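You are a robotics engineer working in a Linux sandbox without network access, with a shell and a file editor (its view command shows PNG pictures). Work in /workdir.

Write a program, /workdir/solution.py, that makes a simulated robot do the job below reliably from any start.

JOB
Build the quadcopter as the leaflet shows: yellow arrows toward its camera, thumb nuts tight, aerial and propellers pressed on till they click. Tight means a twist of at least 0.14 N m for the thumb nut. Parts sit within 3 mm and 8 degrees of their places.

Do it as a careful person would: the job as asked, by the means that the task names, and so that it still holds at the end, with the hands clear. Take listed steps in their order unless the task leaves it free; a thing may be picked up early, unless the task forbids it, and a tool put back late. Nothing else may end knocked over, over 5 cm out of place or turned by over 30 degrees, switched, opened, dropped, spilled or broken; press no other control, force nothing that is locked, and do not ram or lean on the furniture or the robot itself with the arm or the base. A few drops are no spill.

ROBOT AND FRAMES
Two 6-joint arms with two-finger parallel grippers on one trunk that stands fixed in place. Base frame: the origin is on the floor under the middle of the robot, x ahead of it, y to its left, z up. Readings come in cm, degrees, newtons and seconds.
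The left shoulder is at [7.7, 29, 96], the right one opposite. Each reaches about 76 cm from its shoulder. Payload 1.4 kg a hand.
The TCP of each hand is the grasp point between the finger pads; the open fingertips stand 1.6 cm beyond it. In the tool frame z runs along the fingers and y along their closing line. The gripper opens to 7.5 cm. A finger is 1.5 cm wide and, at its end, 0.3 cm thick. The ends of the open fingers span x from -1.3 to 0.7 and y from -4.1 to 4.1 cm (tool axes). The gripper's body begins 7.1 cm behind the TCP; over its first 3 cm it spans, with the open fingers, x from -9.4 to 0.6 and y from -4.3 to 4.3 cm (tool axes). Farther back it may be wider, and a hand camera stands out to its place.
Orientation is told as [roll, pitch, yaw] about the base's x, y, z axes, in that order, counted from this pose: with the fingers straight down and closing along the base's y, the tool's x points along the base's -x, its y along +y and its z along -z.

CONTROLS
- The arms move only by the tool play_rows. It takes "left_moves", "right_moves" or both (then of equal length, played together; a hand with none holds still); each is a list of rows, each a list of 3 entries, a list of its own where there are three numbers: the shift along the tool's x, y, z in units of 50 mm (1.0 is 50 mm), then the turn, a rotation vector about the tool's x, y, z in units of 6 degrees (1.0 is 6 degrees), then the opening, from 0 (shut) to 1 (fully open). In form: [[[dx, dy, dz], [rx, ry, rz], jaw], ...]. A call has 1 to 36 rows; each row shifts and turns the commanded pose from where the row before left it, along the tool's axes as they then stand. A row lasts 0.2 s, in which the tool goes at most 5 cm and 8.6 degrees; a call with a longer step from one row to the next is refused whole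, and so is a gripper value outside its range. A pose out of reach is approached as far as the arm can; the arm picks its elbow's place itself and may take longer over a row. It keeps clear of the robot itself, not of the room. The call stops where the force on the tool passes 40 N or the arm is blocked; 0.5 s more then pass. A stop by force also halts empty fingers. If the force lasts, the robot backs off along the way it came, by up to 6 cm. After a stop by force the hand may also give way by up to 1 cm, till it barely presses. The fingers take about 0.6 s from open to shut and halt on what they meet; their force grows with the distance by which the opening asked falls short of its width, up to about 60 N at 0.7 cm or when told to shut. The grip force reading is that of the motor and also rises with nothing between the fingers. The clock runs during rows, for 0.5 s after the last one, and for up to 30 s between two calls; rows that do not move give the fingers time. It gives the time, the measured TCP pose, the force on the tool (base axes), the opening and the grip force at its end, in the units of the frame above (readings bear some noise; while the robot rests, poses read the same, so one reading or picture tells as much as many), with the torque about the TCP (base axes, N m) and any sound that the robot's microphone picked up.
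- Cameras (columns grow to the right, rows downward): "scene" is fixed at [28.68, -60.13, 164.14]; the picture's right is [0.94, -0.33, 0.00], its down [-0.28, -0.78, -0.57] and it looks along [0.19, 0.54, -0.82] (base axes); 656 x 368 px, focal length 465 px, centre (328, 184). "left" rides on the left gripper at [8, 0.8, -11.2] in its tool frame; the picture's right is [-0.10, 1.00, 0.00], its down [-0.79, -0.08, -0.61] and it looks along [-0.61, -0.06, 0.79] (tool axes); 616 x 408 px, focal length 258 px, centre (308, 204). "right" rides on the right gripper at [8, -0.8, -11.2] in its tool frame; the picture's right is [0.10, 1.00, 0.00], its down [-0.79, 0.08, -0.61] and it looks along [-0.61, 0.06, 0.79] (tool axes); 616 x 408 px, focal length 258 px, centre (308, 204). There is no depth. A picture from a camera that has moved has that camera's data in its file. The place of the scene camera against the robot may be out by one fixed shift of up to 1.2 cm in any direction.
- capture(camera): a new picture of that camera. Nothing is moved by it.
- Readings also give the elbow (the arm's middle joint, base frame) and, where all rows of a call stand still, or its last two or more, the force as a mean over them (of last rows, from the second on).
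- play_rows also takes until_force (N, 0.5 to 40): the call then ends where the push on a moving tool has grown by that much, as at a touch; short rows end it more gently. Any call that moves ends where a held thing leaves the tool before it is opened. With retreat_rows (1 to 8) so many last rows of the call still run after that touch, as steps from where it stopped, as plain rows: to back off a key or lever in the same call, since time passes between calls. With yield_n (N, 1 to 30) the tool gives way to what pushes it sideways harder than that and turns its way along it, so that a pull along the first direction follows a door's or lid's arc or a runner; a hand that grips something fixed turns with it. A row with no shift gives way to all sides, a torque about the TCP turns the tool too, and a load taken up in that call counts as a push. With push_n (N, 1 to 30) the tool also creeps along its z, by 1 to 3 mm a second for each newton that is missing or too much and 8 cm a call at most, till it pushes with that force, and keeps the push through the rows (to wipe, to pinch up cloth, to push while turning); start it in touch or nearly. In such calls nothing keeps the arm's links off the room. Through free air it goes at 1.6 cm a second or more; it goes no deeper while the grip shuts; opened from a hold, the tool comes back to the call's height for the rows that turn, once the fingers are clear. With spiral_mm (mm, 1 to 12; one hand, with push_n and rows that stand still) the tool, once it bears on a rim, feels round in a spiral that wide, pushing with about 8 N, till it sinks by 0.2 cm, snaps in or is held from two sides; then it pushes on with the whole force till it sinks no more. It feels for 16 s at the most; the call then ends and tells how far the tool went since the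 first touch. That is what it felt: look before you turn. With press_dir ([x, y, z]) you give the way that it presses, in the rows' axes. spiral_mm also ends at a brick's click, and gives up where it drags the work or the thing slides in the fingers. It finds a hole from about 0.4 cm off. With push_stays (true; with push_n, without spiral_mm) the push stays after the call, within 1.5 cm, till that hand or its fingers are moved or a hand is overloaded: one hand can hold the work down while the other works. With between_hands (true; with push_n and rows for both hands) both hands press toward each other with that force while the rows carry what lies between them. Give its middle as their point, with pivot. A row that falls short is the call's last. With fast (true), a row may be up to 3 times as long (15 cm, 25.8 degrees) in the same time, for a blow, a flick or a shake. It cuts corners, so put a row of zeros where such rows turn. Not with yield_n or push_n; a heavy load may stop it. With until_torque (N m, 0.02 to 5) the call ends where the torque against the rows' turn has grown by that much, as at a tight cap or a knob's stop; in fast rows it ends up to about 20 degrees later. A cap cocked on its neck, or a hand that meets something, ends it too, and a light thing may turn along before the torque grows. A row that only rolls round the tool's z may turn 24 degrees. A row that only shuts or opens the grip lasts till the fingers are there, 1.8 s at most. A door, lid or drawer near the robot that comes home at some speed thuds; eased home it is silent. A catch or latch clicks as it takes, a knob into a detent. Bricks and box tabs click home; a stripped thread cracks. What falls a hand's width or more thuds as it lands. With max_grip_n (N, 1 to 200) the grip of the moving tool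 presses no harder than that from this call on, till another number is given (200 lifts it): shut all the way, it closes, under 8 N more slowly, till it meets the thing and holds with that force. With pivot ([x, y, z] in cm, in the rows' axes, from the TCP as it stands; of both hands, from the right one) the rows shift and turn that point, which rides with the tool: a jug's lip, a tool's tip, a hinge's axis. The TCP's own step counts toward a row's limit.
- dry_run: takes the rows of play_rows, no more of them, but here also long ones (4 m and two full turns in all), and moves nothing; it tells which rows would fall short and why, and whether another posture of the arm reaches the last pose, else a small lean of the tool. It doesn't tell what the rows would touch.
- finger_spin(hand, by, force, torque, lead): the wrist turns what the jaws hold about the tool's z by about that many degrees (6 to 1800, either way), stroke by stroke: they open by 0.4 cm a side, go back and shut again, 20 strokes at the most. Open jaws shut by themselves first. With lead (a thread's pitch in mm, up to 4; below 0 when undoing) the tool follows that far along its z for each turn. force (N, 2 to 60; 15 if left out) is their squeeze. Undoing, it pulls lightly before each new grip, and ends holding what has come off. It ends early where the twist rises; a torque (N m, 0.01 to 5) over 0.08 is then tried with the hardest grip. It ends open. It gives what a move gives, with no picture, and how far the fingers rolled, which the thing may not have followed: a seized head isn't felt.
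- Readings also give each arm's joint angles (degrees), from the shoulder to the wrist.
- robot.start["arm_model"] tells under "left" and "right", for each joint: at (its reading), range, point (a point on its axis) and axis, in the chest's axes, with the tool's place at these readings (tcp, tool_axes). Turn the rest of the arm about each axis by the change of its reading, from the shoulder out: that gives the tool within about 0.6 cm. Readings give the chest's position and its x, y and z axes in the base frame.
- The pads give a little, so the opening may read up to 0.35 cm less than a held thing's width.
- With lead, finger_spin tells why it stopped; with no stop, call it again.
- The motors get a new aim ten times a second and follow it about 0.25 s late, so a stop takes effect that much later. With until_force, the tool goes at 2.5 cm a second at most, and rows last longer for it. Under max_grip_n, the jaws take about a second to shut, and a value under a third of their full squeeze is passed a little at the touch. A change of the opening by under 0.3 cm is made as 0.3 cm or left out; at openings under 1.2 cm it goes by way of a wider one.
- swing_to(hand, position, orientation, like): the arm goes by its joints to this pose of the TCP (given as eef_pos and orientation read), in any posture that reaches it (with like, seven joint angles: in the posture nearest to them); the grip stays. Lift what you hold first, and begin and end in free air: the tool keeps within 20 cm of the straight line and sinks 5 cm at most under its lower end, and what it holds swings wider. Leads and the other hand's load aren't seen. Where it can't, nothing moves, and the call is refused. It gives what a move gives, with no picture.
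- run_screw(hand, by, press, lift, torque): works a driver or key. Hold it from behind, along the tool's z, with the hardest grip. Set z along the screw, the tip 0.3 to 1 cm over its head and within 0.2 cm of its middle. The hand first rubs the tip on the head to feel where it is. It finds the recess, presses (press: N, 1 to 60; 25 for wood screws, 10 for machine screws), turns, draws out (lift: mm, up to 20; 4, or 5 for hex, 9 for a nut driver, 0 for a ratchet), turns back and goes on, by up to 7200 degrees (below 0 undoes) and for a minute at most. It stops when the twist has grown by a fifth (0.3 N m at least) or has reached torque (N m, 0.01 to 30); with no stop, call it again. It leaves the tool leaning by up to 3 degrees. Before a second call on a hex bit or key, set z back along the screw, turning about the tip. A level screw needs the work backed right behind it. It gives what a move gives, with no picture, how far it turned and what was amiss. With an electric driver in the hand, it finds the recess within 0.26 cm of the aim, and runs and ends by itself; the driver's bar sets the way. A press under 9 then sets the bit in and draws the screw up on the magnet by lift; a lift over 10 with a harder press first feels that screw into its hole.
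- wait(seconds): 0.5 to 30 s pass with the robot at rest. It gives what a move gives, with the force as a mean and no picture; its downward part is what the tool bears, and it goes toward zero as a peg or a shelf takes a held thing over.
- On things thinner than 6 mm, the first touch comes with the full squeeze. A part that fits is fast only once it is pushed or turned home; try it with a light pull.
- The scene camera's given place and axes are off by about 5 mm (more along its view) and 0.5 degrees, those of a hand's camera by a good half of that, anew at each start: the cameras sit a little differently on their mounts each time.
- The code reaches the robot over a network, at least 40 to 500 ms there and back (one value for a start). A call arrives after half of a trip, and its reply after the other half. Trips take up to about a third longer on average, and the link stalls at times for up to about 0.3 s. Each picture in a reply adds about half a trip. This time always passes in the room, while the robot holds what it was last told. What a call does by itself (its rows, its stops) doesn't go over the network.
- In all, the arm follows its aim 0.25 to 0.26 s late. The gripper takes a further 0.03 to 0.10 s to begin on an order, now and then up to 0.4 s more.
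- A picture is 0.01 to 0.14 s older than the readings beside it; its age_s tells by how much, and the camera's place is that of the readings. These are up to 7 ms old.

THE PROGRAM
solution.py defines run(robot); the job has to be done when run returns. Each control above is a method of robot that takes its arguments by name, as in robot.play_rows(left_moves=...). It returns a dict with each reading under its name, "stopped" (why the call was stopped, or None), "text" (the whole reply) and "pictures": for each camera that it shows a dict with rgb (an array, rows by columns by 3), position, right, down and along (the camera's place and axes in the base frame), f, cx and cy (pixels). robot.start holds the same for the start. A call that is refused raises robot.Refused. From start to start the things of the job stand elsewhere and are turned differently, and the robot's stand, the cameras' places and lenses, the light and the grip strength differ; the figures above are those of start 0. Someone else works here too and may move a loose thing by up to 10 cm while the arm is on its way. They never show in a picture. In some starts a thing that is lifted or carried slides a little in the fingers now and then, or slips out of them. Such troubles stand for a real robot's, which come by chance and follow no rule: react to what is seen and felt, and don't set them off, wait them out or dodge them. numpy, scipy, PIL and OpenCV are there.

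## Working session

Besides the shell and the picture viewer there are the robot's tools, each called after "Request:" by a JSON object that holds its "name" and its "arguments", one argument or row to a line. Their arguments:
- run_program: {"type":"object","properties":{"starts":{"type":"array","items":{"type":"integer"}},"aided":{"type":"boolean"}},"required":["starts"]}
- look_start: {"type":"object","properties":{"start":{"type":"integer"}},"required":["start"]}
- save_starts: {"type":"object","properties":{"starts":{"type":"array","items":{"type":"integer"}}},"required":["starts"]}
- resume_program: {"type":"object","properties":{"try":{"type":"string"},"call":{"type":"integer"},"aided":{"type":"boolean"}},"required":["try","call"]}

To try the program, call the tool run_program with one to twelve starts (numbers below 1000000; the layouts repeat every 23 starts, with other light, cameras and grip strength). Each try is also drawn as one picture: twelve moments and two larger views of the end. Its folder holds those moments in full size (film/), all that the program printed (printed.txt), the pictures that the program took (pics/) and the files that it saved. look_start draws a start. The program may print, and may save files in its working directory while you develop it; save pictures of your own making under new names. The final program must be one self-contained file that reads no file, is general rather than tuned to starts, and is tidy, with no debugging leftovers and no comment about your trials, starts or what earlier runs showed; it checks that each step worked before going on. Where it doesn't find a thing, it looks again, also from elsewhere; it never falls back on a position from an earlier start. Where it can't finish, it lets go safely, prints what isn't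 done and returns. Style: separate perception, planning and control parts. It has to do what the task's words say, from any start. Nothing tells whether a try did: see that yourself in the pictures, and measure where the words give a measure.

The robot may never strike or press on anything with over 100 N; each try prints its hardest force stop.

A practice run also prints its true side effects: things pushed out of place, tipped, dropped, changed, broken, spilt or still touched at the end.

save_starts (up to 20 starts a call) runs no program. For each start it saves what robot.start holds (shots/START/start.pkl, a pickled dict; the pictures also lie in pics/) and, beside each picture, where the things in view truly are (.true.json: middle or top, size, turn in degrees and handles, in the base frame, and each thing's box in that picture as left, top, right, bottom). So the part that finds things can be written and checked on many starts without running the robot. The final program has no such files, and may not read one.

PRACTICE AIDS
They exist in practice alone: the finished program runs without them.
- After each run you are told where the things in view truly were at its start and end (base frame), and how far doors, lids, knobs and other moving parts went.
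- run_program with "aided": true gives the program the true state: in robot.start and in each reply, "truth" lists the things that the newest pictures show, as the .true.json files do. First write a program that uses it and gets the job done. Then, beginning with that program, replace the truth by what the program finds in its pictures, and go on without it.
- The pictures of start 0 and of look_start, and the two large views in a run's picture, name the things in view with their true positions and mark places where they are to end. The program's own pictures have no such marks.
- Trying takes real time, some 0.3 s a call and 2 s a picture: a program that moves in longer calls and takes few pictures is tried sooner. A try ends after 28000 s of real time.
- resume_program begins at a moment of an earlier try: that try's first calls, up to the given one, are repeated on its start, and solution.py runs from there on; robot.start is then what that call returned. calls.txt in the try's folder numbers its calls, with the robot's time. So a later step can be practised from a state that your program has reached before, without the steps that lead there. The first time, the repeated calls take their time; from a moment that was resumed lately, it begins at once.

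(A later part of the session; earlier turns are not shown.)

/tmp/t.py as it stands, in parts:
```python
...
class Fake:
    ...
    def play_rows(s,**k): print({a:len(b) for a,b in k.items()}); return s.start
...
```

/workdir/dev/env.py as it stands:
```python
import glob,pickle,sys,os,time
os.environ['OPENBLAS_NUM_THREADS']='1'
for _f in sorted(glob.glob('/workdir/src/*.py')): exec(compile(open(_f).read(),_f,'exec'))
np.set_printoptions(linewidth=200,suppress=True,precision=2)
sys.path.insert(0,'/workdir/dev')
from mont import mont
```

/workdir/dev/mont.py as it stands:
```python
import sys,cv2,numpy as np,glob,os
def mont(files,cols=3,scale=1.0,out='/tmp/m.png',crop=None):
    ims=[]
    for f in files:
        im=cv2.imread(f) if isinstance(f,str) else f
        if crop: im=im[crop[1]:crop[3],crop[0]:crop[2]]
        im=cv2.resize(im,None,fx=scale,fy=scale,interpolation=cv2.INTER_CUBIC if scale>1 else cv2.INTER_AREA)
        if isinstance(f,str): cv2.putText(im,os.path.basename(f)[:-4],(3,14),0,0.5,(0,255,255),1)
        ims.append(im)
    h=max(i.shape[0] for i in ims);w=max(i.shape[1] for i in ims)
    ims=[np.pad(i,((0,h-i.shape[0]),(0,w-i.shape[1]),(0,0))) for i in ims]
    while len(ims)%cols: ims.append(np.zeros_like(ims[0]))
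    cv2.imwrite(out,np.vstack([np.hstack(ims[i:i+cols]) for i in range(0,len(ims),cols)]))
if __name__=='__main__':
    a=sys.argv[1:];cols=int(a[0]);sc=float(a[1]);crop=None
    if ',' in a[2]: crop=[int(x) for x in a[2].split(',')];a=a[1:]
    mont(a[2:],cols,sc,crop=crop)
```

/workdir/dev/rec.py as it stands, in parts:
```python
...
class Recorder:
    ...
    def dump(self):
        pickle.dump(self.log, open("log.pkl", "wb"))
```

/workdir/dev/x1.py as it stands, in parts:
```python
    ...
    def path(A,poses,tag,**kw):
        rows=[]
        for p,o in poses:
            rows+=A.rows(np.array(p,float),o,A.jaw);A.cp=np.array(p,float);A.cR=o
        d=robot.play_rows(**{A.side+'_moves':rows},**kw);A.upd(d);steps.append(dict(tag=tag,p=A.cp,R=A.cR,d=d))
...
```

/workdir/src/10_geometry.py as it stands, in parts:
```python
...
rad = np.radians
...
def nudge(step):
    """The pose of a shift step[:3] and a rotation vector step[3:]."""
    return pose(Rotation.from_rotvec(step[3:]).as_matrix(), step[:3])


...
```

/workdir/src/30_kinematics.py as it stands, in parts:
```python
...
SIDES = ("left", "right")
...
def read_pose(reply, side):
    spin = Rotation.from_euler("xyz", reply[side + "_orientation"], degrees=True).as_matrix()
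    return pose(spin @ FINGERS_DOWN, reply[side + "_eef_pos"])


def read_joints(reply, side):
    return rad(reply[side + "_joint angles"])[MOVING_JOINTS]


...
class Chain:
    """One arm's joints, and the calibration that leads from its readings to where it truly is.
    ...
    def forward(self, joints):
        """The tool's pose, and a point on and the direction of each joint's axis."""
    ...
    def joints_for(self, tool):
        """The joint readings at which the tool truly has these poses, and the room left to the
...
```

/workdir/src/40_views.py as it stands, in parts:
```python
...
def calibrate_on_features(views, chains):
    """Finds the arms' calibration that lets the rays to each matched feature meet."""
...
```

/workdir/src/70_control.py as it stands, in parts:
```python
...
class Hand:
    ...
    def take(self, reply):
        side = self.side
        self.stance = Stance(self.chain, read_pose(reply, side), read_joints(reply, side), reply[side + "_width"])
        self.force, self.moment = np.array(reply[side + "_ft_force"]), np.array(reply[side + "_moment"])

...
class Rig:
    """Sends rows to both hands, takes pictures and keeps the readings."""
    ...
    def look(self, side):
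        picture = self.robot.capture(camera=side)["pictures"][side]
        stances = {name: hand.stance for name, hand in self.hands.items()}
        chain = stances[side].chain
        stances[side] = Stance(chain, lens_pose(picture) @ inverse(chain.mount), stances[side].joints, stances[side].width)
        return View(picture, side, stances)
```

Request:
{"name": "run_program", "arguments": {
  "starts": [0,1,2,3,4,5,6,7,8,9,10,11],
  "aided": true
}}

```text
start 0: the program ran to its end; ended at 43 s after 36 calls; force stops 0; side effects: none; picture: runs/008_start0/film.png
truly, at the start (base frame, cm): motor arm middle [48.0, 33.5, 77.0], turned -91.0 degrees; motor arm middle [62.0, 37.3, 77.7], turned -90.0 degrees; motor arm middle [39.0, 37.4, 77.0], turned -64.0 degrees; motor arm middle [54.9, 39.8, 77.7], turned -78.0 degrees; power board middle [68.4, 5.5, 75.8], turned 100.0 degrees; spacer middle [36.3, 25.7, 76.1], turned 101.0 degrees; spacer middle [41.9, 6.9, 76.1], turned 84.0 degrees; spacer middle [43.7, 16.2, 76.1], turned 64.0 degrees; spacer middle [45.4, -0.4, 76.1], turned -176.0 degrees; controller deck middle [61.5, -9.7, 76.4], turned 146.0 degrees; thumb nut middle [37.4, 5.8, 75.6], turned 120.0 degrees; thumb nut middle [50.1, -5.2, 75.6], turned 96.0 degrees; thumb nut middle [51.5, -9.6, 75.6], turned -127.0 degrees; thumb nut middle [43.9, -35.8, 75.6], turned 36.0 degrees; satellite aerial middle [57.2, 23.5, 76.2], turned 139.0 degrees; propeller middle [37.7, -27.3, 75.8], turned -61.0 degrees
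truly, at the end (base frame, cm): motor arm middle [48.0, 33.5, 77.0], turned -91.0 degrees; motor arm middle [62.0, 37.3, 77.7], turned -90.0 degrees; motor arm middle [39.0, 37.4, 77.0], turned -64.0 degrees; motor arm middle [54.9, 39.8, 77.7], turned -78.0 degrees; power board middle [68.4, 5.5, 75.8], turned 100.0 degrees; spacer middle [36.3, 25.7, 76.1], turned 101.0 degrees; spacer middle [41.9, 6.9, 76.1], turned 84.0 degrees; spacer middle [43.7, 16.2, 76.1], turned 64.0 degrees; spacer middle [45.4, -0.4, 76.1], turned -176.0 degrees; controller deck middle [61.5, -9.7, 76.4], turned 146.0 degrees; thumb nut middle [50.1, -5.2, 75.6], turned 96.0 degrees; thumb nut middle [51.5, -9.6, 75.6], turned -127.0 degrees; thumb nut middle [43.9, -35.8, 75.6], turned 36.0 degrees; satellite aerial middle [57.2, 23.5, 76.2], turned 139.0 degrees; propeller middle [37.7, -27.3, 75.8], turned -61.0 degrees; propeller middle [50.1, -28.6, 75.8], turned 79.0 degrees
42.1

start 1: the program ran to its end; ended at 54 s after 36 calls; force stops 0; side effects: none; picture: runs/008_start1/film.png
truly, at the start (base frame, cm): motor arm middle [52.6, 21.0, 77.0], turned -3.0 degrees; motor arm middle [61.4, 10.3, 77.0], turned -147.0 degrees; motor arm middle [41.7, 35.0, 77.7], turned -97.0 degrees; motor arm middle [55.0, 32.3, 77.7], turned -90.0 degrees; power board middle [68.8, -10.4, 75.8], turned 34.0 degrees; spacer middle [47.4, 5.7, 76.1], turned -92.0 degrees; spacer middle [39.6, 23.7, 76.1], turned 89.0 degrees; spacer middle [46.1, -8.8, 76.1], turned 40.0 degrees; spacer middle [42.1, 8.9, 76.1], turned -160.0 degrees; controller deck middle [74.7, -37.7, 76.4], turned 48.0 degrees; thumb nut middle [40.6, -2.8, 75.6], turned -81.0 degrees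; thumb nut middle [45.8, -14.7, 75.6], turned -83.0 degrees; thumb nut middle [45.4, -2.6, 75.6], turned 160.0 degrees; thumb nut middle [43.2, -21.1, 75.6], turned 19.0 degrees; satellite aerial middle [71.7, 33.2, 76.2], turned 9.0 degrees; propeller middle [39.5, -39.0, 76.6], turned -90.0 degrees
truly, at the end (base frame, cm): motor arm middle [52.6, 21.0, 77.0], turned -3.0 degrees; motor arm middle [61.4, 10.3, 77.0], turned -147.0 degrees; motor arm middle [41.7, 35.0, 77.7], turned -97.0 degrees; motor arm middle [55.0, 32.3, 77.7], turned -90.0 degrees; power board middle [68.8, -10.4, 75.8], turned 34.0 degrees; spacer middle [47.4, 5.7, 76.1], turned -92.0 degrees; spacer middle [39.6, 23.7, 76.1], turned 89.0 degrees; spacer middle [46.1, -8.8, 76.1], turned 40.0 degrees; spacer middle [42.1, 8.9, 76.1], turned -160.0 degrees; controller deck middle [74.7, -37.7, 76.4], turned 48.0 degrees; thumb nut middle [40.6, -2.8, 75.6], turned -81.0 degrees; thumb nut middle [45.8, -14.7, 75.6], turned -83.0 degrees; thumb nut middle [45.4, -2.6, 75.6], turned 160.0 degrees; satellite aerial middle [71.7, 33.2, 76.2], turned 9.0 degrees; propeller middle [54.1, -19.5, 75.8], turned 177.0 degrees; propeller middle [53.4, -29.7, 75.8], turned -16.0 degrees
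52.3

start 2: the program ran to its end; ended at 46 s after 36 calls; force stops 0; side effects: none; picture: runs/008_start2/film.png
truly, at the start (base frame, cm): motor arm middle [49.8, 37.6, 77.7], turned -96.0 degrees; motor arm middle [65.3, 15.4, 77.0], turned -117.0 degrees; motor arm middle [41.0, 32.3, 77.7], turned -90.0 degrees; motor arm middle [56.3, 33.6, 77.7], turned -96.0 degrees; power board middle [66.4, -20.3, 76.3], turned 9.0 degrees; spacer middle [50.5, 22.8, 76.1], turned 156.0 degrees; spacer middle [56.6, 10.3, 76.1], turned -9.0 degrees; spacer middle [57.5, 15.7, 76.1], turned 38.0 degrees; spacer middle [44.4, 21.8, 76.1], turned -81.0 degrees; controller deck middle [66.0, -39.0, 77.2], turned -90.0 degrees; thumb nut middle [44.5, -9.6, 75.6], turned 167.0 degrees; thumb nut middle [35.8, -27.4, 75.6], turned 77.0 degrees; thumb nut middle [46.6, -14.6, 75.6], turned -165.0 degrees; thumb nut middle [43.8, -5.7, 75.6], turned -48.0 degrees; satellite aerial middle [68.5, -1.5, 76.2], turned -12.0 degrees; propeller middle [45.0, -41.2, 75.8], turned -109.0 degrees
truly, at the end (base frame, cm): motor arm middle [49.8, 37.6, 77.7], turned -96.0 degrees; motor arm middle [65.3, 15.4, 77.0], turned -117.0 degrees; motor arm middle [41.0, 32.3, 77.7], turned -90.0 degrees; motor arm middle [56.3, 33.6, 77.7], turned -96.0 degrees; power board middle [66.4, -20.3, 76.3], turned 9.0 degrees; spacer middle [50.5, 22.8, 76.1], turned 156.0 degrees; spacer middle [56.6, 10.3, 76.1], turned -9.0 degrees; spacer middle [57.5, 15.7, 76.1], turned 38.0 degrees; spacer middle [44.4, 21.8, 76.1], turned -81.0 degrees; controller deck middle [66.0, -39.0, 77.2], turned -90.0 degrees; thumb nut middle [44.5, -9.6, 75.6], turned 167.0 degrees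; thumb nut middle [35.8, -27.4, 75.6], turned 77.0 degrees; thumb nut middle [46.6, -14.6, 75.6], turned -165.0 degrees; thumb nut middle [43.8, -5.7, 75.6], turned -48.0 degrees; satellite aerial middle [68.5, -1.5, 76.2], turned -12.0 degrees; propeller middle [45.0, -41.2, 75.8], turned -109.0 degrees
44.7

start 3: the program ran to its end; ended at 51 s after 36 calls; force stops 0; side effects: none; picture: runs/008_start3/film.png
truly, at the start (base frame, cm): motor arm middle [48.0, 27.3, 77.7], turned -90.0 degrees; motor arm middle [70.1, 6.5, 77.0], turned -60.0 degrees; motor arm middle [38.3, 30.9, 77.7], turned -104.0 degrees; motor arm middle [55.0, 27.3, 77.7], turned -90.0 degrees; power board middle [66.0, -31.5, 76.6], turned -90.0 degrees; spacer middle [36.4, 13.6, 76.1], turned -150.0 degrees; spacer middle [47.2, 2.7, 76.1], turned 82.0 degrees; spacer middle [42.9, -12.9, 76.1], turned 142.0 degrees; spacer middle [43.8, 16.2, 76.1], turned -76.0 degrees; controller deck middle [61.9, -19.2, 76.4], turned 156.0 degrees; thumb nut middle [38.0, -15.2, 75.6], turned -30.0 degrees; thumb nut middle [47.7, -16.0, 75.6], turned 44.0 degrees; thumb nut middle [44.3, -6.6, 75.6], turned -101.0 degrees; thumb nut middle [42.1, -26.6, 75.6], turned -54.0 degrees; satellite aerial middle [66.0, 18.3, 76.2], turned 160.0 degrees; propeller middle [37.6, -42.9, 75.8], turned -72.0 degrees
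truly, at the end (base frame, cm): motor arm middle [48.0, 27.3, 77.7], turned -90.0 degrees; motor arm middle [70.1, 6.5, 77.0], turned -60.0 degrees; motor arm middle [38.3, 30.9, 77.7], turned -104.0 degrees; motor arm middle [55.0, 27.3, 77.7], turned -90.0 degrees; power board middle [66.0, -31.5, 76.6], turned -90.0 degrees; spacer middle [36.4, 13.6, 76.1], turned -150.0 degrees; spacer middle [47.2, 2.7, 76.1], turned 82.0 degrees; spacer middle [42.9, -12.9, 76.1], turned 142.0 degrees; spacer middle [43.8, 16.2, 76.1], turned -76.0 degrees; controller deck middle [61.9, -19.2, 76.4], turned 156.0 degrees; thumb nut middle [38.0, -15.2, 75.6], turned -30.0 degrees; thumb nut middle [47.7, -16.0, 75.6], turned 44.0 degrees; thumb nut middle [44.3, -6.6, 75.6], turned -101.0 degrees; thumb nut middle [42.1, -26.6, 75.6], turned -54.0 degrees; satellite aerial middle [66.0, 18.3, 76.2], turned 160.0 degrees; propeller middle [50.5, -44.0, 76.6], turned -90.0 degrees
49.7

start 4: the program ran to its end; ended at 44 s after 36 calls; force stops 0; side effects: none; picture: runs/008_start4/film.png
truly, at the start (base frame, cm): motor arm middle [68.4, 31.0, 76.9], turned -173.0 degrees; motor arm middle [60.7, 5.5, 77.0], turned -109.0 degrees; motor arm middle [41.0, 27.3, 77.7], turned -90.0 degrees; motor arm middle [55.0, 27.3, 77.7], turned -90.0 degrees; power board middle [68.9, -23.6, 75.8], turned 80.0 degrees; spacer middle [43.0, -12.7, 76.1], turned -69.0 degrees; spacer middle [47.8, 26.8, 76.1], turned 40.0 degrees; spacer middle [42.8, 12.0, 76.1], turned -107.0 degrees; spacer middle [46.9, 10.4, 76.1], turned 68.0 degrees; controller deck middle [68.3, -36.7, 77.2], turned -58.0 degrees; thumb nut middle [38.7, -16.2, 75.6], turned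 73.0 degrees; thumb nut middle [54.6, -34.3, 75.6], turned -98.0 degrees; thumb nut middle [43.8, -25.8, 75.6], turned -174.0 degrees; thumb nut middle [36.1, -22.3, 75.6], turned 0.0 degrees; satellite aerial middle [69.0, 18.0, 76.2], turned 177.0 degrees; propeller middle [36.4, -43.0, 75.8], turned 89.0 degrees
truly, at the end (base frame, cm): motor arm middle [68.4, 31.0, 76.9], turned -173.0 degrees; motor arm middle [60.7, 5.5, 77.0], turned -109.0 degrees; motor arm middle [41.0, 27.3, 77.7], turned -90.0 degrees; motor arm middle [55.0, 27.3, 77.7], turned -90.0 degrees; power board middle [68.9, -23.6, 75.8], turned 80.0 degrees; spacer middle [43.0, -12.7, 76.1], turned -69.0 degrees; spacer middle [47.8, 26.8, 76.1], turned 40.0 degrees; spacer middle [42.8, 12.0, 76.1], turned -107.0 degrees; spacer middle [46.9, 10.4, 76.1], turned 68.0 degrees; controller deck middle [68.3, -36.7, 77.2], turned -58.0 degrees; thumb nut middle [38.7, -16.2, 75.6], turned 73.0 degrees; thumb nut middle [54.6, -34.3, 75.6], turned -98.0 degrees; thumb nut middle [43.8, -25.8, 75.6], turned -174.0 degrees; thumb nut middle [36.1, -22.3, 75.6], turned 0.0 degrees; satellite aerial middle [69.0, 18.0, 76.2], turned 177.0 degrees; propeller middle [36.4, -43.0, 75.8], turned 89.0 degrees
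43.1

start 5: the program ran to its end; ended at 47 s after 36 calls; force stops 0; side effects: none; picture: runs/008_start5/film.png
truly, at the start (base frame, cm): motor arm middle [48.0, 37.3, 77.7], turned -90.0 degrees; motor arm middle [66.6, 26.6, 77.0], turned -34.0 degrees; motor arm middle [40.4, 27.6, 77.0], turned -85.0 degrees; motor arm middle [57.8, 41.2, 77.7], turned -68.0 degrees; power board middle [68.6, -7.1, 75.8], turned 69.0 degrees; spacer middle [54.9, 26.5, 76.1], turned 2.0 degrees; spacer middle [37.3, 5.8, 76.1], turned -88.0 degrees; spacer middle [58.0, -6.8, 76.1], turned 142.0 degrees; spacer middle [47.4, 12.0, 76.1], turned 108.0 degrees; controller deck middle [66.0, -34.0, 77.2], turned -90.0 degrees; thumb nut middle [44.0, -8.2, 75.6], turned -169.0 degrees; thumb nut middle [39.5, -21.5, 76.2], turned -148.0 degrees; thumb nut middle [35.8, -10.6, 75.6], turned -44.0 degrees; thumb nut middle [39.2, -2.3, 75.6], turned -68.0 degrees; satellite aerial middle [71.5, 39.3, 76.2], turned 103.0 degrees; propeller middle [39.5, -34.0, 76.6], turned -90.0 degrees
truly, at the end (base frame, cm): motor arm middle [48.0, 37.3, 77.7], turned -90.0 degrees; motor arm middle [66.6, 26.6, 77.0], turned -34.0 degrees; motor arm middle [40.4, 27.6, 77.0], turned -85.0 degrees; motor arm middle [57.8, 41.2, 77.7], turned -68.0 degrees; power board middle [68.6, -7.1, 75.8], turned 69.0 degrees; spacer middle [54.9, 26.5, 76.1], turned 2.0 degrees; spacer middle [37.3, 5.8, 76.1], turned -88.0 degrees; spacer middle [58.0, -6.8, 76.1], turned 142.0 degrees; spacer middle [47.4, 12.0, 76.1], turned 108.0 degrees; controller deck middle [66.0, -34.0, 77.2], turned -90.0 degrees; thumb nut middle [44.0, -8.2, 75.6], turned -169.0 degrees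; thumb nut middle [39.2, -2.3, 75.6], turned -68.0 degrees; satellite aerial middle [71.5, 39.3, 76.2], turned 103.0 degrees; propeller middle [45.4, -13.3, 75.8], turned 6.0 degrees; quad frame plate middle [53.9, 2.0, 78.1], turned -90.0 degrees; quad project board middle [54.5, 2.0, 75.3], turned -90.0 degrees
46.3

start 6: the program ran to its end; ended at 52 s after 36 calls; force stops 0; side effects: none; picture: runs/008_start6/film.png
truly, at the start (base frame, cm): motor arm middle [47.9, 22.7, 77.0], turned -89.0 degrees; motor arm middle [75.5, 23.4, 76.6], turned -154.0 degrees; motor arm middle [41.0, 27.3, 77.7], turned -90.0 degrees; motor arm middle [55.0, 27.3, 77.7], turned -90.0 degrees; power board middle [66.0, -31.5, 76.6], turned -90.0 degrees; spacer middle [52.2, 0.4, 76.1], turned 10.0 degrees; spacer middle [55.6, 0.8, 76.1], turned -43.0 degrees; spacer middle [53.8, 13.0, 75.6], turned 100.0 degrees; spacer middle [52.7, 18.4, 76.1], turned 152.0 degrees; controller deck middle [72.8, -44.1, 76.6], turned -104.0 degrees; thumb nut middle [36.6, -28.2, 75.6], turned 75.0 degrees; thumb nut middle [57.6, -43.2, 75.6], turned -141.0 degrees; thumb nut middle [43.9, -4.6, 75.6], turned 11.0 degrees; thumb nut middle [43.0, -0.4, 75.6], turned 51.0 degrees; satellite aerial middle [72.6, -2.3, 75.8], turned 7.0 degrees; propeller middle [57.1, -19.9, 75.8], turned -97.0 degrees
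truly, at the end (base frame, cm): motor arm middle [47.9, 22.7, 77.0], turned -89.0 degrees; motor arm middle [75.5, 23.4, 76.6], turned -154.0 degrees; motor arm middle [41.0, 27.3, 77.7], turned -90.0 degrees; motor arm middle [55.0, 27.3, 77.7], turned -90.0 degrees; power board middle [66.0, -31.5, 76.6], turned -90.0 degrees; spacer middle [52.2, 0.4, 76.1], turned 10.0 degrees; spacer middle [55.6, 0.8, 76.1], turned -43.0 degrees; spacer middle [53.8, 13.0, 75.6], turned 100.0 degrees; spacer middle [52.7, 18.4, 76.1], turned 152.0 degrees; controller deck middle [72.8, -44.1, 76.6], turned -104.0 degrees; thumb nut middle [36.6, -28.2, 75.6], turned 75.0 degrees; thumb nut middle [57.6, -43.2, 75.6], turned -141.0 degrees; thumb nut middle [43.9, -4.6, 75.6], turned 11.0 degrees; thumb nut middle [43.0, -0.4, 75.6], turned 51.0 degrees; satellite aerial middle [72.6, -2.3, 75.8], turned 7.0 degrees; propeller middle [57.1, -19.9, 75.8], turned -97.0 degrees
51.0

start 7: the program ran to its end; ended at 53 s after 36 calls; force stops 0; side effects: none; picture: runs/008_start7/film.png
truly, at the start (base frame, cm): motor arm middle [48.5, 34.1, 77.0], turned -79.0 degrees; motor arm middle [71.8, 33.5, 77.0], turned 107.0 degrees; motor arm middle [41.0, 37.3, 77.7], turned -90.0 degrees; motor arm middle [57.6, 16.1, 77.0], turned -106.0 degrees; power board middle [59.9, -10.9, 75.8], turned -78.0 degrees; spacer middle [40.9, 4.1, 76.1], turned 38.0 degrees; spacer middle [45.1, -2.0, 76.1], turned 32.0 degrees; spacer middle [45.8, 15.6, 76.1], turned -98.0 degrees; spacer middle [35.7, 17.0, 76.1], turned 83.0 degrees; controller deck middle [74.3, -30.8, 76.3], turned -5.0 degrees; thumb nut middle [53.6, -20.9, 75.6], turned 12.0 degrees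; thumb nut middle [50.6, -11.4, 75.6], turned 128.0 degrees; thumb nut middle [52.0, -31.2, 75.6], turned 26.0 degrees; thumb nut middle [49.0, -21.6, 75.9], turned 17.0 degrees; satellite aerial middle [65.7, 7.9, 76.2], turned 121.0 degrees; propeller middle [41.6, -32.9, 75.8], turned 85.0 degrees
truly, at the end (base frame, cm): motor arm middle [48.5, 34.1, 77.0], turned -79.0 degrees; motor arm middle [71.8, 33.5, 77.0], turned 107.0 degrees; motor arm middle [41.0, 37.3, 77.7], turned -90.0 degrees; motor arm middle [57.6, 16.1, 77.0], turned -106.0 degrees; power board middle [59.9, -10.9, 75.8], turned -78.0 degrees; spacer middle [45.1, -2.0, 76.1], turned 32.0 degrees; spacer middle [45.8, 15.6, 76.1], turned -98.0 degrees; spacer middle [35.7, 17.0, 76.1], turned 83.0 degrees; controller deck middle [74.3, -30.8, 76.3], turned -5.0 degrees; thumb nut middle [53.6, -20.9, 75.6], turned 12.0 degrees; thumb nut middle [50.6, -11.4, 75.6], turned 128.0 degrees; thumb nut middle [52.0, -31.2, 75.6], turned 26.0 degrees; thumb nut middle [49.0, -21.6, 75.9], turned 17.0 degrees; satellite aerial middle [65.7, 7.9, 76.2], turned 121.0 degrees; propeller middle [41.6, -32.9, 75.8], turned 85.0 degrees; propeller middle [63.9, -35.8, 76.6], turned 85.0 degrees
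51.8

start 8: the program ran to its end; ended at 38 s after 36 calls; force stops 0; side effects: none; picture: runs/008_start8/film.png
truly, at the start (base frame, cm): motor arm middle [49.7, 23.4, 77.0], turned 90.0 degrees; motor arm middle [67.3, 29.1, 77.0], turned -59.0 degrees; motor arm middle [36.5, 24.8, 77.0], turned -100.0 degrees; motor arm middle [55.0, 27.3, 77.7], turned -90.0 degrees; power board middle [67.0, -23.2, 75.8], turned -7.0 degrees; spacer middle [58.4, 7.2, 76.1], turned -161.0 degrees; spacer middle [42.8, 6.7, 76.1], turned -110.0 degrees; spacer middle [50.4, 2.1, 76.1], turned 23.0 degrees; spacer middle [44.4, 3.4, 76.1], turned 75.0 degrees; controller deck middle [64.3, -40.6, 77.1], turned -63.0 degrees; thumb nut middle [38.0, -14.7, 75.6], turned 101.0 degrees; thumb nut middle [36.1, -6.4, 75.6], turned 76.0 degrees; thumb nut middle [37.2, -1.4, 75.6], turned -7.0 degrees; thumb nut middle [53.3, -14.8, 75.6], turned -78.0 degrees; satellite aerial middle [65.5, 10.5, 76.2], turned 105.0 degrees; propeller middle [39.5, -44.0, 76.6], turned -90.0 degrees
truly, at the end (base frame, cm): motor arm middle [49.7, 23.4, 77.0], turned 90.0 degrees; motor arm middle [67.3, 29.1, 77.0], turned -59.0 degrees; motor arm middle [36.5, 24.8, 77.0], turned -100.0 degrees; motor arm middle [55.0, 27.3, 77.7], turned -90.0 degrees; power board middle [67.0, -23.2, 75.8], turned -7.0 degrees; spacer middle [58.4, 7.2, 76.1], turned -161.0 degrees; spacer middle [42.8, 6.7, 76.1], turned -110.0 degrees; spacer middle [50.4, 2.1, 76.1], turned 23.0 degrees; spacer middle [44.4, 3.4, 76.1], turned 75.0 degrees; controller deck middle [64.3, -40.6, 77.1], turned -63.0 degrees; thumb nut middle [38.0, -14.7, 75.6], turned 101.0 degrees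; thumb nut middle [36.1, -6.4, 75.6], turned 76.0 degrees; thumb nut middle [37.2, -1.4, 75.6], turned -7.0 degrees; thumb nut middle [53.3, -14.8, 75.6], turned -78.0 degrees; satellite aerial middle [65.5, 10.5, 76.2], turned 105.0 degrees; propeller middle [39.5, -44.0, 76.6], turned -90.0 degrees
37.6

start 9: the program ran to its end; ended at 38 s after 36 calls; force stops 0; side effects: none; picture: runs/008_start9/film.png
truly, at the start (base frame, cm): motor arm middle [45.5, 42.6, 76.7], turned -89.0 degrees; motor arm middle [70.8, 31.4, 77.0], turned 80.0 degrees; motor arm middle [41.0, 37.3, 77.7], turned -90.0 degrees; motor arm middle [55.0, 37.3, 77.7], turned -90.0 degrees; power board middle [75.4, -32.4, 75.6], turned -129.0 degrees; spacer middle [38.8, 10.9, 76.1], turned 125.0 degrees; spacer middle [56.7, 12.9, 76.1], turned -60.0 degrees; spacer middle [42.1, 14.0, 76.1], turned 90.0 degrees; spacer middle [43.3, 0.1, 76.1], turned 116.0 degrees; controller deck middle [58.9, -11.1, 76.4], turned -10.0 degrees; thumb nut middle [47.5, -17.5, 75.6], turned 114.0 degrees; thumb nut middle [48.1, -5.3, 75.6], turned -19.0 degrees; thumb nut middle [35.8, -17.9, 75.6], turned 71.0 degrees; thumb nut middle [41.4, -9.8, 75.6], turned -138.0 degrees; satellite aerial middle [63.1, 33.8, 76.2], turned -50.0 degrees; propeller middle [36.9, -31.5, 75.8], turned 110.0 degrees
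truly, at the end (base frame, cm): motor arm middle [45.5, 42.6, 76.7], turned -89.0 degrees; motor arm middle [70.8, 31.4, 77.0], turned 80.0 degrees; motor arm middle [41.0, 37.3, 77.7], turned -90.0 degrees; motor arm middle [55.0, 37.3, 77.7], turned -90.0 degrees; power board middle [75.4, -32.4, 75.6], turned -129.0 degrees; spacer middle [38.8, 10.9, 76.1], turned 125.0 degrees; spacer middle [56.7, 12.9, 76.1], turned -60.0 degrees; spacer middle [42.1, 14.0, 76.1], turned 90.0 degrees; spacer middle [43.3, 0.1, 76.1], turned 116.0 degrees; controller deck middle [58.9, -11.1, 76.4], turned -10.0 degrees; thumb nut middle [47.5, -17.5, 75.6], turned 114.0 degrees; thumb nut middle [48.1, -5.3, 75.6], turned -19.0 degrees; thumb nut middle [35.8, -17.9, 75.6], turned 71.0 degrees; thumb nut middle [41.4, -9.8, 75.6], turned -138.0 degrees; satellite aerial middle [63.1, 33.8, 76.2], turned -50.0 degrees; propeller middle [36.9, -31.5, 75.8], turned 110.0 degrees
37.2

start 10: the program ran to its end; ended at 38 s after 36 calls; force stops 0; side effects: none; picture: runs/008_start10/film.png
truly, at the start (base frame, cm): motor arm middle [43.4, 45.9, 77.0], turned 61.0 degrees; motor arm middle [62.0, 47.3, 77.7], turned -90.0 degrees; motor arm middle [44.5, 25.1, 77.0], turned 178.0 degrees; motor arm middle [54.8, 49.2, 77.7], turned -88.0 degrees; power board middle [68.6, -9.2, 76.6], turned -55.0 degrees; spacer middle [45.1, 14.3, 76.1], turned 138.0 degrees; spacer middle [38.0, 4.7, 76.1], turned 154.0 degrees; spacer middle [36.6, 30.3, 76.1], turned 105.0 degrees; spacer middle [57.7, 37.4, 76.1], turned 107.0 degrees; controller deck middle [68.7, -24.5, 77.2], turned 51.0 degrees; thumb nut middle [39.4, -2.2, 75.6], turned -61.0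 degrees; thumb nut middle [41.0, -18.5, 75.6], turned -1.0 degrees; thumb nut middle [41.3, -25.1, 75.6], turned 120.0 degrees; thumb nut middle [57.9, 2.5, 75.6], turned -120.0 degrees; satellite aerial middle [68.8, 44.6, 76.2], turned -161.0 degrees; propeller middle [35.9, -22.6, 75.8], turned -87.0 degrees
truly, at the end (base frame, cm): motor arm middle [43.4, 45.9, 77.0], turned 61.0 degrees; motor arm middle [62.0, 47.3, 77.7], turned -90.0 degrees; motor arm middle [44.5, 25.1, 77.0], turned 178.0 degrees; motor arm middle [54.8, 49.2, 77.7], turned -88.0 degrees; power board middle [68.6, -9.2, 76.6], turned -55.0 degrees; spacer middle [45.1, 14.3, 76.1], turned 138.0 degrees; spacer middle [38.0, 4.7, 76.1], turned 154.0 degrees; spacer middle [36.6, 30.3, 76.1], turned 105.0 degrees; spacer middle [57.7, 37.4, 76.1], turned 107.0 degrees; controller deck middle [68.7, -24.5, 77.2], turned 51.0 degrees; thumb nut middle [39.4, -2.2, 75.6], turned -61.0 degrees; thumb nut middle [41.0, -18.5, 75.6], turned -1.0 degrees; thumb nut middle [41.3, -25.1, 75.6], turned 120.0 degrees; thumb nut middle [57.9, 2.5, 75.6], turned -120.0 degrees; satellite aerial middle [68.8, 44.6, 76.2], turned -161.0 degrees; propeller middle [35.9, -22.6, 75.8], turned -87.0 degrees
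37.3

start 11: the program ran to its end; ended at 42 s after 36 calls; force stops 0; side effects: none; picture: runs/008_start11/film.png
truly, at the start (base frame, cm): motor arm middle [47.4, 39.3, 77.7], turned -92.0 degrees; motor arm middle [71.3, 38.3, 76.6], turned 171.0 degrees; motor arm middle [36.5, 29.4, 76.1], turned -62.0 degrees; motor arm middle [55.0, 37.3, 77.7], turned -90.0 degrees; power board middle [65.2, -17.6, 76.4], turned 11.0 degrees; spacer middle [46.6, -7.4, 76.1], turned 74.0 degrees; spacer middle [54.3, -7.6, 76.1], turned 171.0 degrees; spacer middle [57.8, 8.7, 76.1], turned -166.0 degrees; spacer middle [50.5, 18.8, 76.1], turned -20.0 degrees; controller deck middle [68.2, -3.1, 76.4], turned 149.0 degrees; thumb nut middle [57.6, -18.2, 75.6], turned -50.0 degrees; thumb nut middle [44.0, 4.3, 75.6], turned 156.0 degrees; thumb nut middle [40.5, -19.8, 75.6], turned -99.0 degrees; thumb nut middle [47.2, -14.3, 75.6], turned -105.0 degrees; satellite aerial middle [68.5, 10.4, 76.2], turned -132.0 degrees; propeller middle [39.5, -34.0, 76.6], turned -90.0 degrees
truly, at the end (base frame, cm): motor arm middle [44.1, 35.7, 77.3], turned -118.0 degrees; motor arm middle [71.3, 38.3, 76.6], turned 171.0 degrees; motor arm middle [36.5, 29.4, 76.1], turned -62.0 degrees; motor arm middle [55.0, 37.3, 77.7], turned -90.0 degrees; power board middle [65.2, -17.6, 76.4], turned 11.0 degrees; spacer middle [46.6, -7.4, 76.1], turned 74.0 degrees; spacer middle [54.3, -7.6, 76.1], turned 171.0 degrees; spacer middle [57.8, 8.7, 76.1], turned -166.0 degrees; spacer middle [50.5, 18.8, 76.1], turned -20.0 degrees; controller deck middle [68.2, -3.1, 76.4], turned 149.0 degrees; thumb nut middle [57.6, -18.2, 75.6], turned -50.0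 degrees; thumb nut middle [44.0, 4.3, 75.6], turned 156.0 degrees; thumb nut middle [40.5, -19.8, 75.6], turned -99.0 degrees; thumb nut middle [47.2, -14.3, 75.6], turned -105.0 degrees; satellite aerial middle [68.5, 10.4, 76.2], turned -132.0 degrees; propeller middle [39.5, -34.0, 76.6], turned -90.0 degrees
41.9
```

```bash
cd /workdir; cat >> dev/data.py <<'E'
def load_log(folder):
    L=pickle.load(open(f'{folder}/log.pkl','rb'))
    for i,(name,kw,d) in enumerate(L):
        for k,p in d.get('pictures',{}).items():
            f=f'{folder}/pics/{i:03d}_{k}.png'
            if os.path.exists(f): p['rgb']=np.ascontiguousarray(cv2.imread(f)[...,::-1])
    return L
class Replay:
    """returns the logged replies in order"""
    class Refused(Exception): pass
    def __init__(s,folder):
        s.folder=folder;s.L=pickle.load(open(f'{folder}/log.pkl','rb'));s.i=0;s.start=s.load(0)
    def load(s,i):
        d=dict(s.L[i][2]);d['pictures']={k:dict(p) for k,p in d.get('pictures',{}).items()}
        for k,p in d['pictures'].items(): p['rgb']=np.ascontiguousarray(cv2.imread(f'{s.folder}/pics/{i:03d}_{k}.png')[...,::-1])
        return d
    def __getattr__(s,name):
        if name.startswith('_'): raise AttributeError(name)
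        def call(**kw):
            s.i+=1
            assert s.L[s.i][0]==name,(s.i,name,s.L[s.i][0])
            return s.load(s.i)
        return call
def survey_views(folder):
    r=Replay(folder);rig=Rig(r);V=[]
    for k in range(12):
        d=r.play_rows()
        for h in rig.hands.values(): h.take(d)
        V+=[rig.look(side) for side in SIDES]
    return r,{k:h.chain for k,h in rig.hands.items()},V
E
ls runs/008_start0/pics | head -12; cat > /tmp/a.py <<'E'
exec(open('/workdir/dev/env.py').read());exec(open('/workdir/dev/data.py').read())
K=np.array([80,80,80,10,10,10.])
rows=[]
for s in range(12):
    L=pickle.load(open(f'runs/008_start{s}/log.pkl','rb'));r=Replay(f'runs/008_start{s}')
    for side in SIDES:
        c=Chain(r.start,side);c.calibration[:]=0;cmd=read_pose(r.start,side);qp=c.joints_for(cmd)[0]
        for name,kw,d in L[1:]:
            if name!='play_rows': continue
            for a,b,j in kw[side+'_moves']: cmd=cmd@nudge(np.r_[np.array(a)*5,np.array(b)*rad(6)])
            q=c.joints_for(cmd)[0];rd=read_pose(d,side);qr=c.joints_for(rd)[0]
            _,P,A=c.forward(qr);w=np.r_[d[side+'_ft_force'],d[side+'_moment']]
            J=np.hstack([np.cross(A,rd[:3,3]-P)/100,A]);tau=J@w
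            rows.append(np.r_[s,side=='left',np.degrees(qr-q),np.degrees(q-qp),np.degrees(tau/K),rd[:3,3]-cmd[:3,3],np.degrees(qr-read_joints(d,side))]);qp=q
R=np.array(rows);e=R[:,2:8];mv=R[:,8:14];t=R[:,14:20]
print('lag deg mean',e.mean(0),'sd',e.std(0));print('pos',R[:,20:23].mean(0),R[:,20:23].std(0));print('ik-vs-read',R[:,23:].mean(0),R[:,23:].std(0))
E_=e.reshape(24,12,6);print('per-arm mean sd',E_.mean(1).std(0),'within',(E_-E_.mean(1,keepdims=True)).std((0,1)))
for j in range(6):
    x=(e[:,j].reshape(24,12)-E_.mean(1)[:,j:j+1]).ravel();dm=lambda v:(v.reshape(24,12)-v.reshape(24,12).mean(1,keepdims=True)).ravel()
    A=np.c_[dm(np.tanh(mv[:,j]/2))];k=np.linalg.lstsq(A,x,rcond=None)[0];A2=np.c_[dm(t[:,j])];k2=np.linalg.lstsq(A2,x,rcond=None)[0]
    print(j,'dir coef',k,'res %.2f'%(x-A@k).std(),' torque coef',k2,'res %.2f'%(x-A2@k2).std(),' mean tau',t[:,j].mean().round(2))
print(R[:12,20:23]);print(R[12:24,20:23])
E
python3 /tmp/a.py
```

```text
000_left.json
000_left.png
000_right.json
000_right.png
000_scene.json
000_scene.png
002_left.json
002_left.png
003_right.json
003_right.png
006_left.json
006_left.png
lag deg mean [-0.02 -0.01  0.05 -0.03  0.02  0.03] sd [0.15 0.42 0.55 0.36 0.24 0.24]
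pos [-0.01  0.01  0.  ] [0.11 0.11 0.21]
ik-vs-read [ 0.    0.    0.01 -0.   -0.    0.  ] [0.04 0.07 0.12 0.08 0.04 0.04]
per-arm mean sd [0.05 0.11 0.22 0.14 0.05 0.06] within [0.14 0.41 0.5  0.33 0.23 0.23]
0 dir coef [-0.09] res 0.11  torque coef [0.05] res 0.14  mean tau -0.03
1 dir coef [-0.34] res 0.28  torque coef [-0.34] res 0.39  mean tau 0.06
2 dir coef [-0.15] res 0.49  torque coef [0.19] res 0.49  mean tau 0.1
3 dir coef [-0.07] res 0.32  torque coef [-0.01] res 0.32  mean tau 0.69
4 dir coef [-0.19] res 0.14  torque coef [0.] res 0.23  mean tau 0.08
5 dir coef [-0.18] res 0.16  torque coef [0.06] res 0.22  mean tau 0.03
[[-0.28  0.13  0.04]
 [ 0.07 -0.03  0.12]
 [ 0.09  0.07 -0.39]
 [-0.05  0.06 -0.18]
 [-0.    0.08  0.01]
 [ 0.03 -0.02  0.14]
 [ 0.06  0.24 -0.  ]
 [ 0.11  0.08  0.  ]
 [-0.21  0.02 -0.42]
 [-0.13  0.15  0.08]
 [ 0.15  0.14  0.17]
 [ 0.32 -0.13  0.15]]
[[ 0.11  0.02  0.04]
 [-0.12 -0.3  -0.26]
 [ 0.03 -0.01 -0.36]
 [ 0.02 -0.04  0.18]
 [ 0.14 -0.12  0.33]
 [ 0.09 -0.04  0.28]
 [ 0.05 -0.12 -0.51]
 [ 0.19  0.21  0.17]
 [ 0.03  0.05 -0.53]
 [-0.11 -0.07 -0.09]
 [-0.05 -0.1   0.1 ]
 [-0.16 -0.07  0.3 ]]
```

```bash
cd /workdir; ls runs/008_start0/pics/*.png | xargs -n1 basename | tr '\n' ' '; head -12 runs/008_start0/calls.txt; python3 - <<'E'
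import pickle,json
L=pickle.load(open('runs/008_start0/log.pkl','rb'))
print([n for n,_,_ in L][:10]); print(L[2][2].keys(),L[2][2]['taken'],L[2][2]['text']); print(len(L[2][2]['truth']), L[2][2]['truth'][0])
print(open('runs/008_start0/pics/002_left.json').read()[:600])
for s in range(12):
    L=pickle.load(open(f'runs/008_start{s}/log.pkl','rb'));T={}
    for n,k,d in L:
        for t in d.get('truth',[]): T.setdefault(t['name'],set()).add((*t['centre'],t['yaw'],t['tilt']))
    print(s,{k:len(v) for k,v in T.items()},T.get('quad frame plate'),T.get('quad project board'))
E
```

```text
000_left.png 000_right.png 000_scene.png 002_left.png 003_right.png 006_left.png 007_right.png 009_left.png 010_right.png 013_left.png 014_right.png 016_left.png 017_right.png 020_left.png 021_right.png 023_left.png 024_right.png 027_left.png 028_right.png 030_left.png 031_right.png 034_left.png 035_right.png 037_left.png 038_right.png 041_left.png 042_right.png 1 3.4 s play_rows
2 3.6 s capture
3 3.9 s capture
4 5.9 s play_rows
5 6.1 s capture
6 6.4 s capture
7 8.9 s play_rows
8 9.2 s capture
9 9.4 s capture
10 13.8 s play_rows
11 14.0 s capture
12 14.3 s capture
['start', 'play_rows', 'capture', 'capture', 'play_rows', 'capture', 'capture', 'play_rows', 'capture', 'capture']
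dict_keys(['stopped', 'text', 'taken', 'truth', 'pictures'])  taken
16 {'name': 'motor arm', 'centre': [48.0, 33.5, 77.0], 'size': [13.3, 3.2, 5.4], 'yaw': -91.0, 'tilt': 9, 'foot_top_z': [73.3, 80.7]}
{"position": [54.15, 50.53, 99.57], "right": [0.8912, 0.219, 0.3974], "down": [-0.1985, -0.5993, 0.7755], "along": [0.4079, -0.7701, -0.4906], "f": 257.5, "cx": 308.0, "cy": 204.0, "age_s": 0.034}
0 {'motor arm': 4, 'power board': 1, 'spacer': 4, 'controller deck': 1, 'thumb nut': 4, 'satellite aerial': 1, 'propeller': 3} None None
1 {'motor arm': 4, 'power board': 1, 'spacer': 4, 'controller deck': 1, 'thumb nut': 4, 'satellite aerial': 1, 'propeller': 3} None None
2 {'motor arm': 4, 'power board': 1, 'spacer': 4, 'controller deck': 1, 'thumb nut': 4, 'satellite aerial': 1, 'propeller': 2} None None
3 {'motor arm': 4, 'power board': 1, 'spacer': 4, 'controller deck': 1, 'thumb nut': 4, 'satellite aerial': 1, 'propeller': 1} None None
4 {'motor arm': 4, 'power board': 1, 'spacer': 4, 'controller deck': 1, 'thumb nut': 4, 'satellite aerial': 1, 'propeller': 1} None None
5 {'motor arm': 4, 'power board': 1, 'spacer': 4, 'controller deck': 1, 'thumb nut': 4, 'satellite aerial': 1, 'propeller': 3} None None
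6 {'motor arm': 4, 'power board': 1, 'spacer': 4, 'controller deck': 1, 'thumb nut': 4, 'satellite aerial': 1, 'propeller': 1} None None
7 {'motor arm': 4, 'power board': 1, 'spacer': 4, 'controller deck': 1, 'thumb nut': 4, 'satellite aerial': 1, 'propeller': 2} None None
8 {'motor arm': 4, 'power board': 1, 'spacer': 4, 'controller deck': 1, 'thumb nut': 4, 'satellite aerial': 1, 'propeller': 1} None None
9 {'motor arm': 4, 'power board': 1, 'spacer': 4, 'controller deck': 1, 'thumb nut': 4, 'satellite aerial': 1, 'propeller': 1} None None
10 {'motor arm': 4, 'power board': 1, 'spacer': 4, 'controller deck': 1, 'thumb nut': 4, 'satellite aerial': 1, 'propeller': 1} None None
11 {'motor arm': 5, 'power board': 1, 'spacer': 4, 'controller deck': 1, 'thumb nut': 4, 'satellite aerial': 1, 'propeller': 1} None None
```

```bash
cd /workdir; python3 - <<'E'
s=open('dev/data.py').read()
a=s.index("def load_log(");b=s.index("class Replay")
s=s[:a]+s[b:]
s=s.replace("s.i=0;s.start=s.load(0)","""s.i=0;s.files={}
        for k in SIDES:
            fs=sorted(glob.glob(f'{folder}/pics/*_{k}.png'),key=lambda f:int(os.path.basename(f).split('_')[0]))
            calls=[i for i,(n,kw,d) in enumerate(s.L) if k in d.get('pictures',{})]
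            if len(fs)!=len(calls): print('pictures',len(fs),'calls',len(calls))
            s.files.update({(i,k):f for i,f in zip(calls,fs)})
        s.start=s.load(0)""")
s=s.replace("""for k,p in d['pictures'].items(): p['rgb']=np.ascontiguousarray(cv2.imread(f'{s.folder}/pics/{i:03d}_{k}.png')[...,::-1])""","""for k,p in d['pictures'].items():
            if (i,k) in s.files: p['rgb']=np.ascontiguousarray(cv2.imread(s.files[i,k])[...,::-1])""")
open('dev/data.py','w').write(s)
E
cat > /tmp/a.py <<'E'
exec(open('/workdir/dev/env.py').read());exec(open('/workdir/dev/data.py').read())
out={}
for s in range(12):
    r,ch,V=survey_views(f'runs/008_start{s}');t=time.time()
    calibrate_on_features(V,ch);out[s]={k:c.calibration for k,c in ch.items()}
    print(s,'%.1fs'%(time.time()-t),*[np.r_[np.degrees(c.calibration[:6]),c.calibration[10:13]] for c in ch.values()])
pickle.dump(out,open('/tmp/cal0.pkl','wb'))
mont([v.rgb[...,::-1].copy() for v in V],5,.55)
E
python3 /tmp/a.py
```

```text
0 2.1s [-0.29 -0.22 -0.9   5.28 -0.73 -1.    0.03  0.11 -0.31] [ 0.24  0.78 -0.87  1.75  0.03  2.69 -0.02  0.44  0.2 ]
1 2.2s [-0.23 -0.08 -1.53  4.75 -1.22  0.37  0.    0.33 -0.56] [ 0.3   1.06 -1.    1.76  1.79  1.88 -0.06  0.25  0.28]
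2 2.3s [-0.5   0.83 -1.33  3.09 -0.67  0.48  0.37  0.03  0.18] [-0.04  0.71  0.03 -0.85 -1.28 -2.35 -0.1  -0.03  0.01]
3 2.0s [-0.46  0.89 -0.71  3.17 -0.73 -0.23 -0.22  0.35 -0.09] [-0.02  0.24 -1.11  1.84 -1.17 -1.12 -0.25 -0.12  0.12]
4 2.3s [ 0.11  0.88  1.42 -0.76  1.62 -2.96  0.18  0.02  0.22] [ 0.28 -0.37 -0.42 -0.32 -0.74  0.17  0.08 -0.36  0.16]
5 1.9s [-0.06 -0.05 -0.46 -2.42 -1.66  2.02 -0.11  0.11  0.09] [-0.2   1.45 -0.34 -1.55  0.21 -4.21  0.13  0.27  0.41]
6 1.8s [ 0.61  1.72  0.25 -2.5   1.77 -1.89 -0.34  0.11  0.13] [-0.31  1.46 -0.38  3.06 -0.7  -0.54 -0.06 -0.32  0.34]
7 1.8s [-0.29 -0.01  0.28  0.34 -0.34  0.39  0.19  0.25  0.42] [ 0.01  1.44 -0.85 -1.31 -1.79 -0.63  0.27  0.04 -0.18]
8 2.2s [-0.12  1.06 -0.26 -1.55  0.64  1.78  0.06  0.2   0.01] [ 0.37 -0.33 -0.71 -2.39  1.27 -1.37  0.02 -0.09  0.27]
9 2.0s [ 0.12 -0.09 -0.68 -1.43  0.94  0.44  0.12  0.24 -0.04] [ 0.02  0.33 -0.9  -1.06 -0.24 -1.28 -0.09 -0.38 -0.07]
10 2.3s [ 0.29  0.14  0.23  0.48  0.84  0.08 -0.16 -0.    0.09] [ 0.16 -1.36  1.01 -0.31 -0.12 -1.06 -0.11  0.5  -0.07]
11 2.3s [ 0.1  -0.57 -0.51 -0.97 -2.43 -2.17  0.34 -0.23 -0.37] [ 0.11  0.99 -1.76  2.42  3.65  0.84 -0.03 -0.23 -0.27]
```

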